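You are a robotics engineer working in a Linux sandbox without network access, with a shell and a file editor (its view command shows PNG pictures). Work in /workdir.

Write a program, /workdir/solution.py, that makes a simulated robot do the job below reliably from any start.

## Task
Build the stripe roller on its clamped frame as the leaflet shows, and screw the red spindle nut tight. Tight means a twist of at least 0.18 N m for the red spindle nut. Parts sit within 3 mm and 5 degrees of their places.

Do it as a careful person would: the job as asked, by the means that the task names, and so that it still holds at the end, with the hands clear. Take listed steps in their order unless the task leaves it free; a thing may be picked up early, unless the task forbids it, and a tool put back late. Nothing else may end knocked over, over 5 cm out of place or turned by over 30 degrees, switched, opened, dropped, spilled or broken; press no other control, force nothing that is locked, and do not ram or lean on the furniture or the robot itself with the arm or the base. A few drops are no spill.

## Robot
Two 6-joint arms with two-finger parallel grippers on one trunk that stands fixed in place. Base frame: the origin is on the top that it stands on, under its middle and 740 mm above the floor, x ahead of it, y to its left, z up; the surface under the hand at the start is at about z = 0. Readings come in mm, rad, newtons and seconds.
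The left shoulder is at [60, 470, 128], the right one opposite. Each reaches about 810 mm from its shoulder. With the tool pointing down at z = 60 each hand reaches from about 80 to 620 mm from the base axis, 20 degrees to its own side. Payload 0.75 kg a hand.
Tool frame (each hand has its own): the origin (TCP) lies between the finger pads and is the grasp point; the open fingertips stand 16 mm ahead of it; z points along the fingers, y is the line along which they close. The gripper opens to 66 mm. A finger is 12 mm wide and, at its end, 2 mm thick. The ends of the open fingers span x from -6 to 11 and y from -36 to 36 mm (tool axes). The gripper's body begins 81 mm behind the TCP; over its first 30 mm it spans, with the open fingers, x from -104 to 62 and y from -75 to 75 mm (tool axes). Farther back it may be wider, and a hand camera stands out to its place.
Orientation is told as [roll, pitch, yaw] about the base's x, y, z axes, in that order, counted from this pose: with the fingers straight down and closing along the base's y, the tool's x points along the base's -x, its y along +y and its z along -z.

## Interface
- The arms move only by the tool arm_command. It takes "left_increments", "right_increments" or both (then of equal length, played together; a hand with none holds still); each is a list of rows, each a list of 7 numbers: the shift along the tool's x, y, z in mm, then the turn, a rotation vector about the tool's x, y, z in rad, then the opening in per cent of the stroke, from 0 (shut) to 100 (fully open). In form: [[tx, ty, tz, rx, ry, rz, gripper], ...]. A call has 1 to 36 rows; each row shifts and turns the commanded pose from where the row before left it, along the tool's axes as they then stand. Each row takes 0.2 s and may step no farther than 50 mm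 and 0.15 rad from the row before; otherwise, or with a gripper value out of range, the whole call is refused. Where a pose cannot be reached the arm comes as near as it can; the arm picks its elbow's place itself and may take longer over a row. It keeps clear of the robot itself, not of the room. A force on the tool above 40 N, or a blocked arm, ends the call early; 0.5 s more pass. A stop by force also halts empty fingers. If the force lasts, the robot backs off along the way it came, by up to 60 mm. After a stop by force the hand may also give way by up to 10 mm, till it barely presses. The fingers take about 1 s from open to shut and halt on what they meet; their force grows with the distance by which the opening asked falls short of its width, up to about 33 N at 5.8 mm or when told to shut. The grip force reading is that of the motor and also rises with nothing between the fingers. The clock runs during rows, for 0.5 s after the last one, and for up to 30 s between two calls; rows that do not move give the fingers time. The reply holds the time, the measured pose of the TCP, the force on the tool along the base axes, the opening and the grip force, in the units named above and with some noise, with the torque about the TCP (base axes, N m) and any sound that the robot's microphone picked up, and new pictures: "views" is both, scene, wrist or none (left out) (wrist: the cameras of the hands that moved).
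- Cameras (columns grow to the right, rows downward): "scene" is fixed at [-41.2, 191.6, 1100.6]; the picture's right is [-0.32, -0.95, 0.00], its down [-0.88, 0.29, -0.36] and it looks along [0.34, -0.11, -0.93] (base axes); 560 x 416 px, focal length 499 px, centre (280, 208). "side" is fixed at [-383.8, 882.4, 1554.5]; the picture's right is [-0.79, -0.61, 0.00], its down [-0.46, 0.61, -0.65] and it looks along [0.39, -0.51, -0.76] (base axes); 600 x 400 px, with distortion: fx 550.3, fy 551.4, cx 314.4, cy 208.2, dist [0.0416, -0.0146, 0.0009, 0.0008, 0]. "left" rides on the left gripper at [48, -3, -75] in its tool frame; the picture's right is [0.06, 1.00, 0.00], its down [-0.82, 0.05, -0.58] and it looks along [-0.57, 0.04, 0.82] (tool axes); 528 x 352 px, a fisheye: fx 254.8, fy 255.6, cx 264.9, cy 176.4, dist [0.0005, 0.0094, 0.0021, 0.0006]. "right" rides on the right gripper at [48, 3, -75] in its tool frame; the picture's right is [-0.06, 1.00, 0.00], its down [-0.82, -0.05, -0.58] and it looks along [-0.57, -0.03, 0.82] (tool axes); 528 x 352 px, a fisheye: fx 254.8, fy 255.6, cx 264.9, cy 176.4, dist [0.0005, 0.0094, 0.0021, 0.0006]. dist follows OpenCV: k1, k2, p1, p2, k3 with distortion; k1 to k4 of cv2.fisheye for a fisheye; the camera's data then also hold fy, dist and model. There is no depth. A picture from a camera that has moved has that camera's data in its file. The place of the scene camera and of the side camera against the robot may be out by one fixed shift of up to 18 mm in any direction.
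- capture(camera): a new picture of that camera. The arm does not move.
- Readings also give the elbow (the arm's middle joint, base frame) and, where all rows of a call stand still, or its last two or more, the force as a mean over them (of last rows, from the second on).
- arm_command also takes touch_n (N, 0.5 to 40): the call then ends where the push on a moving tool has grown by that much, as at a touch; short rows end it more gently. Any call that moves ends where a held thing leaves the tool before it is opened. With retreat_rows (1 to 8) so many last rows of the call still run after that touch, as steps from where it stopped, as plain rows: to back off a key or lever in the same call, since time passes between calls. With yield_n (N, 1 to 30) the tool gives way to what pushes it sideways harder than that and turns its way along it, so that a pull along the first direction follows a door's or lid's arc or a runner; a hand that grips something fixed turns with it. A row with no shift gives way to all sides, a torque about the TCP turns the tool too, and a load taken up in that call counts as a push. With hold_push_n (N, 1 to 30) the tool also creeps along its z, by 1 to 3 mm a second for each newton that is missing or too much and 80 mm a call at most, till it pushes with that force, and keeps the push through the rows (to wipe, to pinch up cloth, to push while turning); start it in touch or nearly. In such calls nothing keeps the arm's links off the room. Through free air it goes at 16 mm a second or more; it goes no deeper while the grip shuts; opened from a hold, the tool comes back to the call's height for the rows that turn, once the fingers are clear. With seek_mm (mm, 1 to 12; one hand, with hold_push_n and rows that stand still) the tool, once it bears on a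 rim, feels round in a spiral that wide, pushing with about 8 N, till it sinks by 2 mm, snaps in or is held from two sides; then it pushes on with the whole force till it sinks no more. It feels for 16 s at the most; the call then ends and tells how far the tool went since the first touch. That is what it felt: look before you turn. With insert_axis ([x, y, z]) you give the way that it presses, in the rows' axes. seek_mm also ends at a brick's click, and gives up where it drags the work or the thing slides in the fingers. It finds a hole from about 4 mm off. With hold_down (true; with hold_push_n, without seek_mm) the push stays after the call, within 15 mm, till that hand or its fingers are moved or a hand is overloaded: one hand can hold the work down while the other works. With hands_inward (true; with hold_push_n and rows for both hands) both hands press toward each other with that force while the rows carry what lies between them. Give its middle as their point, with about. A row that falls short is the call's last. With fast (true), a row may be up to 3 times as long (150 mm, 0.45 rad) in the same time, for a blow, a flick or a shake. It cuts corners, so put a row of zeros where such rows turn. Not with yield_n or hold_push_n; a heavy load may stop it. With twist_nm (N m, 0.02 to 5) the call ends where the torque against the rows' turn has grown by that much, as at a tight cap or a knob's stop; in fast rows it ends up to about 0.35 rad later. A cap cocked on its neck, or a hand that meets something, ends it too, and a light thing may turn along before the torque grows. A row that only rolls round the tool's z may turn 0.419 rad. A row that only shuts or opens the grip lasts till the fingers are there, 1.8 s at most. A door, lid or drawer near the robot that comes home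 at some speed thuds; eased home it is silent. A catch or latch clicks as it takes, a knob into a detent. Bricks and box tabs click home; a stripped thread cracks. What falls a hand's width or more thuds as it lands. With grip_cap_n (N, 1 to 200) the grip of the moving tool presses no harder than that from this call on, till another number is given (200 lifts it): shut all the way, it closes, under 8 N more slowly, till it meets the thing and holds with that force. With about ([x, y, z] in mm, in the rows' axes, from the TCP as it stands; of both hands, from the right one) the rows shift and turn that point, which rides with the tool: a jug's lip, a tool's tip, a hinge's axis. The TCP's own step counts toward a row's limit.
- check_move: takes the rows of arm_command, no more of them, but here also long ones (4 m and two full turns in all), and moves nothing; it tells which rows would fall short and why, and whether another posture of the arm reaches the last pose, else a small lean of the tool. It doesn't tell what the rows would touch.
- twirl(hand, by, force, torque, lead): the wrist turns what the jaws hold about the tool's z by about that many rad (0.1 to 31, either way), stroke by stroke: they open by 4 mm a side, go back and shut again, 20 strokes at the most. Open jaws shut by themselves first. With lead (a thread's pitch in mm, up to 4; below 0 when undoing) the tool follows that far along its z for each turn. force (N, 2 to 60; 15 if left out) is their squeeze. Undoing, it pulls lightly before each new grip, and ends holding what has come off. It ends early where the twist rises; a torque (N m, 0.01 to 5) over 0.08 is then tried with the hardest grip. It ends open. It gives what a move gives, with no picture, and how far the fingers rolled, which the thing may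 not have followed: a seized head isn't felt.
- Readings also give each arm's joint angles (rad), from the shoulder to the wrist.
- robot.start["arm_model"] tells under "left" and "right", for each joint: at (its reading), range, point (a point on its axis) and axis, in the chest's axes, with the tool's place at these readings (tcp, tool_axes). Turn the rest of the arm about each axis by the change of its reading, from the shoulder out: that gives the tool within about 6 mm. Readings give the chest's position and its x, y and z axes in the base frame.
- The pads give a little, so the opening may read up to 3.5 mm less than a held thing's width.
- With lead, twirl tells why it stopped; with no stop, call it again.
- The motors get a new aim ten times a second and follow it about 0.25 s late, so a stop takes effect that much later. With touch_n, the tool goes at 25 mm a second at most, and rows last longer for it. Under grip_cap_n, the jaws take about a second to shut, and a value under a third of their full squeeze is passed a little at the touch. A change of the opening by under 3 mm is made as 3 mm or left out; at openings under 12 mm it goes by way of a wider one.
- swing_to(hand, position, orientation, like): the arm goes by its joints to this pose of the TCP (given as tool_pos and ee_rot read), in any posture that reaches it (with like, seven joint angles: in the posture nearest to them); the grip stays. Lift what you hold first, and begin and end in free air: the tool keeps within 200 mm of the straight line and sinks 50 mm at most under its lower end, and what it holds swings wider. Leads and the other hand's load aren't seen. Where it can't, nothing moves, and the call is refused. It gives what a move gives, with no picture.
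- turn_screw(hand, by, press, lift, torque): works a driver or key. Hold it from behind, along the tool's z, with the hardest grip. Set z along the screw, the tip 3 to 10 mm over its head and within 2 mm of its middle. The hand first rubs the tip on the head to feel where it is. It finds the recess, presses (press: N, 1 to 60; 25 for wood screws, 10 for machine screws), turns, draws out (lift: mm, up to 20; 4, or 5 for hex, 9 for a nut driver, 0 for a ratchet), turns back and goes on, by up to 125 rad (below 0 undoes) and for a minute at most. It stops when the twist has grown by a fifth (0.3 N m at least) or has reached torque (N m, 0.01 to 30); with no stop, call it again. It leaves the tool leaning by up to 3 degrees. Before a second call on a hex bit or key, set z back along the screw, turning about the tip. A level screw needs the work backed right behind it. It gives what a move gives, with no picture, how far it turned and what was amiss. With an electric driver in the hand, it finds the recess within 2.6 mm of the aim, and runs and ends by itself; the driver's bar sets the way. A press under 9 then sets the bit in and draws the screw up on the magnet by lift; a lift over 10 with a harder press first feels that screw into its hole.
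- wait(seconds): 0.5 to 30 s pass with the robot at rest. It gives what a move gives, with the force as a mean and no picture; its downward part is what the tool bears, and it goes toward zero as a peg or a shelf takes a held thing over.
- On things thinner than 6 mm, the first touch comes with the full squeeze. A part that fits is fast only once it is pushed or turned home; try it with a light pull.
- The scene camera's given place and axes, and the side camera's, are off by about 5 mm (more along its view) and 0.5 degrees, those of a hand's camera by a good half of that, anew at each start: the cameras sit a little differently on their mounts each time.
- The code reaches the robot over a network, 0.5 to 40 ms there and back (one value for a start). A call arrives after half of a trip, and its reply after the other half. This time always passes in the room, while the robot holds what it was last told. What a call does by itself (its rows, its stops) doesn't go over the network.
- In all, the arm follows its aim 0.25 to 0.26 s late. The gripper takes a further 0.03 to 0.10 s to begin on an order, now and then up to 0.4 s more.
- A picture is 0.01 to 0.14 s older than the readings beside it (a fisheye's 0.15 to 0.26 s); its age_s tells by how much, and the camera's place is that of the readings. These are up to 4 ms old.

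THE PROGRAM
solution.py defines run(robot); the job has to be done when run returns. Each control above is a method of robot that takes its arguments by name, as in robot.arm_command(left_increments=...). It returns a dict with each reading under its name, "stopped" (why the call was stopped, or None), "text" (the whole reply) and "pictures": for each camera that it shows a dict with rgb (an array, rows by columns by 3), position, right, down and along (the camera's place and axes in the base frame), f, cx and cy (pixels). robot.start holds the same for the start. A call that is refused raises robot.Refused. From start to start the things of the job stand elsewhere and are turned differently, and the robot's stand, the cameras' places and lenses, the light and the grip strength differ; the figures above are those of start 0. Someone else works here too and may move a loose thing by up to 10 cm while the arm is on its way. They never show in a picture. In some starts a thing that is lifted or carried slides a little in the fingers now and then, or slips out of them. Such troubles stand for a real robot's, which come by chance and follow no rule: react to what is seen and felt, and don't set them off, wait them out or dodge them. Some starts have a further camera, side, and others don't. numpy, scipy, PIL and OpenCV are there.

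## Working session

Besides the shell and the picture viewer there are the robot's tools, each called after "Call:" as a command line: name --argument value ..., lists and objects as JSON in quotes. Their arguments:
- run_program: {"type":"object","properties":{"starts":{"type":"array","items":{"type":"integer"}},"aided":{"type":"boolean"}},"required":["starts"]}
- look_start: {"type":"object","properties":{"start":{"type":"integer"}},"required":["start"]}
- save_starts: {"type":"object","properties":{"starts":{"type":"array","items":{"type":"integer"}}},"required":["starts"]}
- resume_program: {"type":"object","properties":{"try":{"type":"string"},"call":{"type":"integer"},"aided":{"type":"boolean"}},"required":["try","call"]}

Start 0 reads:
t: 0.0
left_tool_pos: [300.3, 470.5, 324.9]
left_ee_rot: [0.002, 0.012, 0.0]
left_ft_force: [0.0, 0.6, -1.0]
left_wrist_torque: [-0.04, 0.02, -0.02]
left_opening: 65.9
left_finger_force: 0.1
left_joint angles: [0.0, -0.335, 0.0, 1.588, -0.002, 1.901, 0.0]
left_elbow: [17.0, 469.9, 431.1]
right_tool_pos: [312.9, -277.7, 304.6]
right_ee_rot: [-0.009, 0.01, 0.002]
right_ft_force: [1.0, -1.0, 0.7]
right_wrist_torque: [-0.01, -0.01, 0.0]
right_opening: 65.9
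right_finger_force: 0.0
right_joint angles: [0.651, -0.101, 0.0, 1.429, -0.002, 1.827, 0.648]
right_elbow: [82.8, -451.9, 431.9]
chest position: [0.1, 0.1, 128.0]
chest axes: [[1.0, 0.0004, 0.0], [-0.0004, 1.0, 0.0], [0.0, 0.0, 1.0]]
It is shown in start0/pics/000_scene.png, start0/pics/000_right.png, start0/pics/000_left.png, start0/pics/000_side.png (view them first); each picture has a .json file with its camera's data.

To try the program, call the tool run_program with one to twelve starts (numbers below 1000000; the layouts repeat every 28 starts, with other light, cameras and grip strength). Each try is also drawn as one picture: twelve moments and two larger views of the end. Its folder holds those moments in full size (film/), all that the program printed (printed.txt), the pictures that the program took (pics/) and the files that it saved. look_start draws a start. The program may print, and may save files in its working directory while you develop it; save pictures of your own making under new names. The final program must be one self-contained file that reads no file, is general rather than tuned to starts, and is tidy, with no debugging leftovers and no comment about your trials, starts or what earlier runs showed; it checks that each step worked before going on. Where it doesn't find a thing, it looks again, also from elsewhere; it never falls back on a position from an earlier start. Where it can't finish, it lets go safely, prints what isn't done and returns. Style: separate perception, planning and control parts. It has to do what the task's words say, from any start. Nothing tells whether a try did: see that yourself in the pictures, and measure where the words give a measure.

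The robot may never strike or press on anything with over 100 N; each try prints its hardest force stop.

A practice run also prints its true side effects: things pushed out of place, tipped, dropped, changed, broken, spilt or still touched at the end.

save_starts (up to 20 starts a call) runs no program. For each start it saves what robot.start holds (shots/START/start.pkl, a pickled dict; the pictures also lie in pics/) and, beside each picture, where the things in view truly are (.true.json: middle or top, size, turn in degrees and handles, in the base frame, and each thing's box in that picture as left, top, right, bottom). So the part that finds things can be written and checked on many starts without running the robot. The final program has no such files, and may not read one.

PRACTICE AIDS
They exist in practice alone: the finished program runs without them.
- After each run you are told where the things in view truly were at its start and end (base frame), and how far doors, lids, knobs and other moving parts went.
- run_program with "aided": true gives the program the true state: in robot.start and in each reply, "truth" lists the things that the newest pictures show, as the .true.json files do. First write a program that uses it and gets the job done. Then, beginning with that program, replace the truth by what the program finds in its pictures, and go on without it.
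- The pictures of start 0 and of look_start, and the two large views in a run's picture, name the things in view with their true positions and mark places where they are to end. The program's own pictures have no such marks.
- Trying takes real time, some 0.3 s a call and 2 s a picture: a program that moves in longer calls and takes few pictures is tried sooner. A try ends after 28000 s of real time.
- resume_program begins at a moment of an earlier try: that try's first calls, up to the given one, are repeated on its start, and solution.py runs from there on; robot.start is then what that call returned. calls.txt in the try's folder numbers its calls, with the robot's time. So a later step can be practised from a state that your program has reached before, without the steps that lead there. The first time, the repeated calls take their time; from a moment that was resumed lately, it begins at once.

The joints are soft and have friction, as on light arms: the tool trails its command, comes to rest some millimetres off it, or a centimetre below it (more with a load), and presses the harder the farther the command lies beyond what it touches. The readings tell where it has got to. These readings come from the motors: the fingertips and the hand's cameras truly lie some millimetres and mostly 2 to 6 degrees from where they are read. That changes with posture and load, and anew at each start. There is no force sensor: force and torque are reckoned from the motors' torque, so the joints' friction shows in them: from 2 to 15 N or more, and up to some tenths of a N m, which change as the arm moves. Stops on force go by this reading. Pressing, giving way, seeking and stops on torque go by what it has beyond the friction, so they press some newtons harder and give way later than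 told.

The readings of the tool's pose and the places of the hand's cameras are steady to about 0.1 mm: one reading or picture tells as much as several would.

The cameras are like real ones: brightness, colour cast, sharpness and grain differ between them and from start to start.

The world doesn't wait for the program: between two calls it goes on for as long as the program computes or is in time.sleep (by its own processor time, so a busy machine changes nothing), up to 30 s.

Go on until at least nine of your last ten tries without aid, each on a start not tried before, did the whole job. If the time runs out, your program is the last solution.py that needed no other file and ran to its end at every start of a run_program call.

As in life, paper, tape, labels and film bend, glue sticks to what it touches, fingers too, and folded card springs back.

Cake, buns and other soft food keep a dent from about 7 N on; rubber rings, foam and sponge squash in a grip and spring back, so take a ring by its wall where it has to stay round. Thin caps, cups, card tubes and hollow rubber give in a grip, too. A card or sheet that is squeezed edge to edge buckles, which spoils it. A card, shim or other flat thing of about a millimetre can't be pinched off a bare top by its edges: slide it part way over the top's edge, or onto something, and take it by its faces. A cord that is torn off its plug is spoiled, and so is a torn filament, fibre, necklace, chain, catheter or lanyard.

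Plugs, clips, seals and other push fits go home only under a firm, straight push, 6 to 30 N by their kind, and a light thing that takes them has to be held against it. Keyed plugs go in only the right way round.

```bash
cd /workdir && ls -laR . | head -60 && for f in start0/pics/*.json; do echo $f; cat $f; echo; done; nproc; free -g; python3 -c "import numpy, scipy, cv2, PIL; print(numpy.__version__, scipy.__version__, cv2.__version__, PIL.__version__)"; python3 --version
```

```text
.:
total 16
drwxr-xr-x  4 agent agent 4096 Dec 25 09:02 .
drwxr-xr-x 22 root  root  4096 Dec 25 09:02 ..
drwxr-xr-x  2 agent agent 4096 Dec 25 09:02 pics
drwxr-xr-x  3 agent agent 4096 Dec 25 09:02 start0

./pics:
total 8
drwxr-xr-x 2 agent agent 4096 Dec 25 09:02 .
drwxr-xr-x 4 agent agent 4096 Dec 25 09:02 ..

./start0:
total 12
drwxr-xr-x 3 agent agent 4096 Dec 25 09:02 .
drwxr-xr-x 4 agent agent 4096 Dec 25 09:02 ..
drwxr-xr-x 2 agent agent 4096 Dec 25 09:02 pics

./start0/pics:
total 1244
drwxr-xr-x 2 agent agent   4096 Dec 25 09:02 .
drwxr-xr-x 3 agent agent   4096 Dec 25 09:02 ..
-rw-r--r-- 1 agent agent    268 Jan  1  1970 000_left.json
-rw-r--r-- 1 agent agent 269906 Jan  1  1970 000_left.png
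-rw-r--r-- 1 agent agent    271 Jan  1  1970 000_right.json
-rw-r--r-- 1 agent agent 227002 Jan  1  1970 000_right.png
-rw-r--r-- 1 agent agent    197 Jan  1  1970 000_scene.json
-rw-r--r-- 1 agent agent 342946 Jan  1  1970 000_scene.png
-rw-r--r-- 1 agent agent    275 Jan  1  1970 000_side.json
-rw-r--r-- 1 agent agent 401424 Jan  1  1970 000_side.png
start0/pics/000_left.json
{"position": [253.1, 467.3, 400.6], "right": [-0.061, 0.9982, 0.002], "down": [0.8227, 0.0493, 0.5662], "along": [0.5651, 0.0362, -0.8242], "f": 254.8, "cx": 264.9, "cy": 176.4, "fy": 255.6, "dist": [0.0005, 0.0094, 0.0021, 0.0006], "model": "fisheye", "age_s": 0.228}
start0/pics/000_right.json
{"position": [266.2, -273.9, 380.1], "right": [0.0564, 0.9983, -0.0111], "down": [0.822, -0.0402, 0.568], "along": [0.5666, -0.0411, -0.8229], "f": 254.8, "cx": 264.9, "cy": 176.4, "fy": 255.6, "dist": [0.0005, 0.0094, 0.0021, 0.0006], "model": "fisheye", "age_s": 0.249}
start0/pics/000_scene.json
{"position": [-41.2, 191.6, 1100.6], "right": [-0.3161, -0.9487, 0.0], "down": [-0.8844, 0.2946, -0.3621], "along": [0.3435, -0.1144, -0.9321], "f": 499.0, "cx": 280.0, "cy": 208.0, "age_s": 0.029}
start0/pics/000_side.json
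{"position": [-383.8, 882.4, 1554.5], "right": [-0.7947, -0.607, 0.0], "down": [-0.4626, 0.6057, -0.6473], "along": [0.3929, -0.5145, -0.7622], "f": 550.3, "cx": 314.4, "cy": 208.2, "fy": 551.4, "dist": [0.0416, -0.0146, 0.0009, 0.0008, 0], "model": "radial", "age_s": 0.049}
2
               total        used        free      shared  buff/cache   available
Mem:               3           0           3           0           0           3
Swap:              0           0           0
2.3.5 1.16.1 4.12.0 12.3.0
Python 3.13.15
```

View /workdir/start0/pics/000_scene.png

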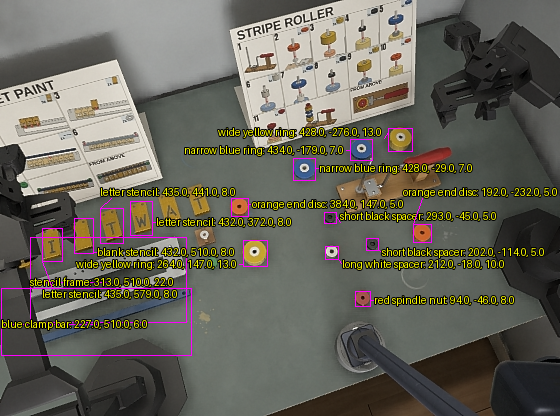

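View /workdir/start0/pics/000_right.png

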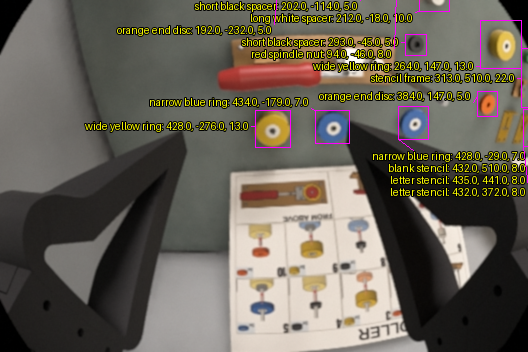

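View /workdir/start0/pics/000_left.png

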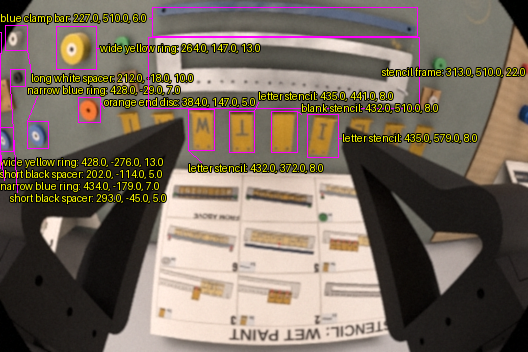

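View /workdir/start0/pics/000_side.png

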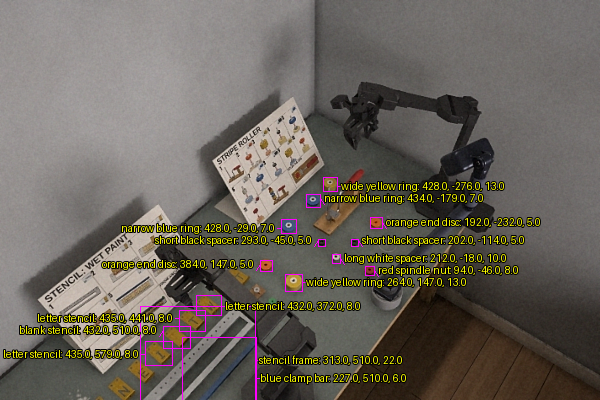

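Call:
save_starts --starts '[0,1,2,3,4,5,6,7,8,9,10,11,12,13,14,15,16,17,18,19]'

```text
shots/0: start.pkl, pics/000_scene.true.json, pics/000_right.true.json, pics/000_left.true.json, pics/000_side.true.json
shots/1: start.pkl, pics/000_scene.true.json, pics/000_right.true.json, pics/000_left.true.json, pics/000_side.true.json
shots/2: start.pkl, pics/000_scene.true.json, pics/000_right.true.json, pics/000_left.true.json, pics/000_side.true.json
shots/3: start.pkl, pics/000_scene.true.json, pics/000_right.true.json, pics/000_left.true.json, pics/000_side.true.json
shots/4: start.pkl, pics/000_scene.true.json, pics/000_right.true.json, pics/000_left.true.json, pics/000_side.true.json
shots/5: start.pkl, pics/000_scene.true.json, pics/000_right.true.json, pics/000_left.true.json, pics/000_side.true.json
shots/6: start.pkl, pics/000_scene.true.json, pics/000_right.true.json, pics/000_left.true.json, pics/000_side.true.json
shots/7: start.pkl, pics/000_scene.true.json, pics/000_right.true.json, pics/000_left.true.json, pics/000_side.true.json
shots/8: start.pkl, pics/000_scene.true.json, pics/000_right.true.json, pics/000_left.true.json, pics/000_side.true.json
shots/9: start.pkl, pics/000_scene.true.json, pics/000_right.true.json, pics/000_left.true.json, pics/000_side.true.json
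shots/10: start.pkl, pics/000_scene.true.json, pics/000_right.true.json, pics/000_left.true.json, pics/000_side.true.json
shots/11: start.pkl, pics/000_scene.true.json, pics/000_right.true.json, pics/000_left.true.json, pics/000_side.true.json
shots/12: start.pkl, pics/000_scene.true.json, pics/000_right.true.json, pics/000_left.true.json, pics/000_side.true.json
shots/13: start.pkl, pics/000_scene.true.json, pics/000_right.true.json, pics/000_left.true.json, pics/000_side.true.json
shots/14: start.pkl, pics/000_scene.true.json, pics/000_right.true.json, pics/000_left.true.json, pics/000_side.true.json
shots/15: start.pkl, pics/000_scene.true.json, pics/000_right.true.json, pics/000_left.true.json, pics/000_side.true.json
shots/16: start.pkl, pics/000_scene.true.json, pics/000_right.true.json, pics/000_left.true.json, pics/000_side.true.json
shots/17: start.pkl, pics/000_scene.true.json, pics/000_right.true.json, pics/000_left.true.json, pics/000_side.true.json
shots/18: start.pkl, pics/000_scene.true.json, pics/000_right.true.json, pics/000_left.true.json, pics/000_side.true.json
shots/19: start.pkl, pics/000_scene.true.json, pics/000_right.true.json, pics/000_left.true.json, pics/000_side.true.json
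```

Call:
save_starts --starts '[20,21,22,23,24,25,26,27]'

```text
shots/20: start.pkl, pics/000_scene.true.json, pics/000_right.true.json, pics/000_left.true.json, pics/000_side.true.json
shots/21: start.pkl, pics/000_scene.true.json, pics/000_right.true.json, pics/000_left.true.json, pics/000_side.true.json
shots/22: start.pkl, pics/000_scene.true.json, pics/000_right.true.json, pics/000_left.true.json, pics/000_side.true.json
shots/23: start.pkl, pics/000_scene.true.json, pics/000_right.true.json, pics/000_left.true.json, pics/000_side.true.json
shots/24: start.pkl, pics/000_scene.true.json, pics/000_right.true.json, pics/000_left.true.json, pics/000_side.true.json
shots/25: start.pkl, pics/000_scene.true.json, pics/000_right.true.json, pics/000_left.true.json, pics/000_side.true.json
shots/26: start.pkl, pics/000_scene.true.json, pics/000_right.true.json, pics/000_left.true.json, pics/000_side.true.json
shots/27: start.pkl, pics/000_scene.true.json, pics/000_right.true.json, pics/000_left.true.json, pics/000_side.true.json
```

```bash
cd /workdir && ls shots/0 shots/0/pics && cat shots/0/pics/000_scene.true.json && python3 -c "
import pickle, numpy as np
s=pickle.load(open('shots/0/start.pkl','rb'))
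for k,v in s.items():
    if k=='pictures':
        for c,p in v.items():
            print(c,{kk:(vv.shape if kk=='rgb' else vv) for kk,vv in p.items()})
    else: print(k,':',v)
"
```

```text
shots/0:
pics
start.pkl

shots/0/pics:
000_left.json
000_left.png
000_left.true.json
000_right.json
000_right.png
000_right.true.json
000_scene.json
000_scene.png
000_scene.true.json
000_side.json
000_side.png
000_side.true.json
{"time_s": 0.0, "things": [{"name": "orange end disc", "centre": [384.0, 147.0, 5.0], "size": [40.0, 40.0, 10.0], "yaw": 12.0, "tilt": 0, "foot_top_z": [0.0, 10.0], "box": [231, 198, 248, 216]}, {"name": "wide yellow ring", "centre": [428.0, -276.0, 13.0], "size": [53.0, 53.0, 26.0], "yaw": -86.0, "tilt": 0, "foot_top_z": [0.0, 26.0], "box": [388, 128, 412, 151]}, {"name": "short black spacer", "centre": [202.0, -114.0, 5.0], "size": [26.0, 26.0, 10.0], "yaw": -140.0, "tilt": 0, "foot_top_z": [0.0, 10.0], "box": [366, 238, 378, 250]}, {"name": "narrow blue ring", "centre": [428.0, -29.0, 7.0], "size": [53.0, 53.0, 13.0], "yaw": -15.0, "tilt": 0, "foot_top_z": [0.0, 13.0], "box": [293, 158, 315, 180]}, {"name": "long white spacer", "centre": [212.0, -18.0, 10.0], "size": [26.0, 26.0, 20.0], "yaw": 162.0, "tilt": 0, "foot_top_z": [0.0, 20.0], "box": [325, 246, 338, 259]}, {"name": "narrow blue ring", "centre": [434.0, -179.0, 7.0], "size": [53.0, 53.0, 13.0], "yaw": -40.0, "tilt": 0, "foot_top_z": [0.0, 13.0], "box": [350, 139, 372, 160]}, {"name": "short black spacer", "centre": [293.0, -45.0, 5.0], "size": [26.0, 26.0, 10.0], "yaw": 87.0, "tilt": 0, "foot_top_z": [0.0, 10.0], "box": [324, 212, 336, 223]}, {"name": "wide yellow ring", "centre": [264.0, 147.0, 13.0], "size": [53.0, 53.0, 26.0], "yaw": 6.0, "tilt": 0, "foot_top_z": [0.0, 26.0], "box": [243,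 240, 267, 266]}, {"name": "orange end disc", "centre": [192.0, -232.0, 5.0], "size": [40.0, 40.0, 10.0], "yaw": -55.0, "tilt": 0, "foot_top_z": [0.0, 10.0], "box": [413, 224, 431, 242]}, {"name": "red spindle nut", "centre": [94.0, -46.0, 8.0], "size": [32.0, 32.0, 16.0], "yaw": -84.0, "tilt": 0, "foot_top_z": [0.0, 16.0], "box": [355, 291, 370, 306]}, {"name": "stencil frame", "centre": [313.0, 510.0, 22.0], "size": [412.0, 92.0, 43.0], "yaw": -90.0, "tilt": 0, "foot_top_z": [0.0, 43.0], "box": [30, 237, 186, 322]}, {"name": "blue clamp bar", "centre": [227.0, 510.0, 6.0], "size": [404.0, 15.0, 12.0], "yaw": -90.0, "tilt": 0, "foot_top_z": [0.0, 12.0], "box": [1, 288, 191, 355]}, {"name": "blank stencil", "centre": [432.0, 510.0, 8.0], "size": [36.0, 76.0, 16.0], "yaw": -89.0, "tilt": 0, "foot_top_z": [0.0, 16.0], "box": [74, 218, 93, 253]}, {"name": "letter stencil", "centre": [435.0, 441.0, 8.0], "size": [36.0, 76.0, 16.0], "yaw": -88.0, "tilt": 0, "foot_top_z": [0.0, 16.0], "box": [100, 208, 123, 243]}, {"name": "letter stencil", "centre": [432.0, 372.0, 8.0], "size": [36.0, 76.0, 16.0], "yaw": -92.0, "tilt": 0, "foot_top_z": [0.0, 16.0], "box": [130, 201, 152, 235]}, {"name": "letter stencil", "centre": [435.0, 579.0, 8.0], "size": [36.0, 76.0, 16.0], "yaw": -92.0, "tilt": 0, "foot_top_z": [0.0, 16.0], "box": [42, 228, 62, 261]}]}stopped : None
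text : t: 0.0
left_tool_pos: [300.3, 470.5, 324.9]
left_ee_rot: [0.002, 0.012, 0.0]
left_ft_force: [0.0, 0.6, -1.0]
left_wrist_torque: [-0.04, 0.02, -0.02]
left_opening: 65.9
left_finger_force: 0.1
left_joint angles: [0.0, -0.335, 0.0, 1.588, -0.002, 1.901, 0.0]
left_elbow: [17.0, 469.9, 431.1]
right_tool_pos: [312.9, -277.7, 304.6]
right_ee_rot: [-0.009, 0.01, 0.002]
right_ft_force: [1.0, -1.0, 0.7]
right_wrist_torque: [-0.01, -0.01, 0.0]
right_opening: 65.9
right_finger_force: 0.0
right_joint angles: [0.651, -0.101, 0.0, 1.429, -0.002, 1.827, 0.648]
right_elbow: [82.8, -451.9, 431.9]
chest position: [0.1, 0.1, 128.0]
chest axes: [[1.0, 0.0004, 0.0], [-0.0004, 1.0, 0.0], [0.0, 0.0, 1.0]]
t : 0.0
left_tool_pos : [300.3, 470.5, 324.9]
left_ee_rot : [0.002, 0.012, 0.0]
left_ft_force : [0.0, 0.6, -1.0]
left_wrist_torque : [-0.04, 0.02, -0.02]
left_opening : 65.9
left_finger_force : 0.1
left_joint angles : [0.0, -0.335, 0.0, 1.588, -0.002, 1.901, 0.0]
left_elbow : [17.0, 469.9, 431.1]
right_tool_pos : [312.9, -277.7, 304.6]
right_ee_rot : [-0.009, 0.01, 0.002]
right_ft_force : [1.0, -1.0, 0.7]
right_wrist_torque : [-0.01, -0.01, 0.0]
right_opening : 65.9
right_finger_force : 0.0
right_joint angles : [0.651, -0.101, 0.0, 1.429, -0.002, 1.827, 0.648]
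right_elbow : [82.8, -451.9, 431.9]
chest position : [0.1, 0.1, 128.0]
chest axes : [[1.0, 0.0004, 0.0], [-0.0004, 1.0, 0.0], [0.0, 0.0, 1.0]]
scene {'position': array([ -41.2,  191.6, 1100.6]), 'right': array([-0.3161, -0.9487,  0.    ]), 'down': array([-0.8844,  0.2946, -0.3621]), 'along': array([ 0.3435, -0.1144, -0.9321]), 'f': 499.0, 'cx': 280.0, 'cy': 208.0, 'age_s': 0.029, 'rgb': (416, 560, 3)}
right {'position': array([ 266.2, -273.9,  380.1]), 'right': array([ 0.0564,  0.9983, -0.0111]), 'down': array([ 0.822 , -0.0402,  0.568 ]), 'along': array([ 0.5666, -0.0411, -0.8229]), 'f': 254.8, 'cx': 264.9, 'cy': 176.4, 'fy': 255.6, 'dist': array([0.0005, 0.0094, 0.0021, 0.0006]), 'model': 'fisheye', 'age_s': 0.249, 'rgb': (352, 528, 3)}
left {'position': array([253.1, 467.3, 400.6]), 'right': array([-0.061 ,  0.9982,  0.002 ]), 'down': array([0.8227, 0.0493, 0.5662]), 'along': array([ 0.5651,  0.0362, -0.8242]), 'f': 254.8, 'cx': 264.9, 'cy': 176.4, 'fy': 255.6, 'dist': array([0.0005, 0.0094, 0.0021, 0.0006]), 'model': 'fisheye', 'age_s': 0.228, 'rgb': (352, 528, 3)}
side {'position': array([-383.8,  882.4, 1554.5]), 'right': array([-0.7947, -0.607 ,  0.    ]), 'down': array([-0.4626,  0.6057, -0.6473]), 'along': array([ 0.3929, -0.5145, -0.7622]), 'f': 550.3, 'cx': 314.4, 'cy': 208.2, 'fy': 551.4, 'dist': array([ 0.0416, -0.0146,  0.0009,  0.0008,  0.    ]), 'model': 'radial', 'age_s': 0.049, 'rgb': (400, 600, 3)}
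arm_model : {'left': {'at': [0.00087, -0.33475, 0.0, 1.58842, -0.00244, 1.90049, -0.00052], 'range': [[-3.05433, 3.05433], [-1.81514, 1.22173], [0.0, 0.0], [0.03491, 3.10669], [-3.05433, 3.05433], [-1.8326, 2.19911], [-3.05433, 3.05433]], 'point': [[60.0, 470.0, -48.0], [60.0, 470.0, 0.0], [60.0, 470.0, 0.0], [17.7, 470.0, 302.9], [207.7, 469.9, 365.3], [302.7, 469.8, 396.5], [301.4, 470.0, 291.8]], 'axis': [[0.0, 0.0, -1.0], [0.0008, 1.0, 0.0], [0.0, 0.0, 0.0], [0.0008, 1.0, 0.0], [-0.9501, 0.0008, -0.3119], [0.0001, 1.0, 0.0023], [0.0125, -0.0023, 0.9999]], 'slides': [False, False, False, False, False, False, False], 'tcp': [300.3, 470.3, 196.8], 'tool_axes': [[-0.9999, -0.0003, 0.0117], [-0.0003, 1.0, 0.0023], [-0.0117, 0.0023, -0.9999]]}, 'right': {'at': [0.65048, -0.10053, 0.0, 1.42995, -0.00105, 1.82666, 0.64752], 'range': [[-3.05433, 3.05433], [-1.81514, 1.22173], [0.0, 0.0], [0.03491, 3.10669], [-3.05433, 3.05433], [-1.8326, 2.19911], [-3.05433, 3.05433]], 'point': [[60.0, -470.0, -48.0], [60.0, -470.0, 0.0], [60.0, -470.0, 0.0], [83.2, -452.4, 304.5], [237.7, -334.8, 352.3], [315.0, -276.0, 376.3], [313.8, -277.0, 271.5]], 'axis': [[0.0, 0.0, 1.0], [-0.6056, 0.7958, 0.0], [0.0, 0.0, 0.0], [-0.6056, 0.7958, 0.0], [0.7727, 0.588, 0.2392], [-0.6054, 0.7959, -0.001], [-0.0108, -0.0095, -0.9999]], 'slides': [False, False, False, False, False, False, False], 'tcp': [312.9, -277.9, 176.5], 'tool_axes': [[-0.9999, -0.0019, 0.01], [-0.002, 1.0, -0.0095], [-0.01, -0.0095, -0.9999]]}}
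```

```bash
cd /workdir && mkdir -p tmp && python3 -c "
import pickle, numpy as np, cv2
from PIL import Image
s=pickle.load(open('shots/0/start.pkl','rb'))
im=Image.fromarray(s['pictures']['scene']['rgb'])
im.resize((1680,1248),Image.LANCZOS).save('tmp/s0_scene.png')
im.crop((220,0,430,150)).resize((1680,1200),Image.LANCZOS).save('tmp/s0_leaf.png')
im=Image.fromarray(s['pictures']['right']['rgb'])
im.rotate(180).resize((1584,1056),Image.LANCZOS).save('tmp/s0_right.png')
"
```

```text
(no output)
```

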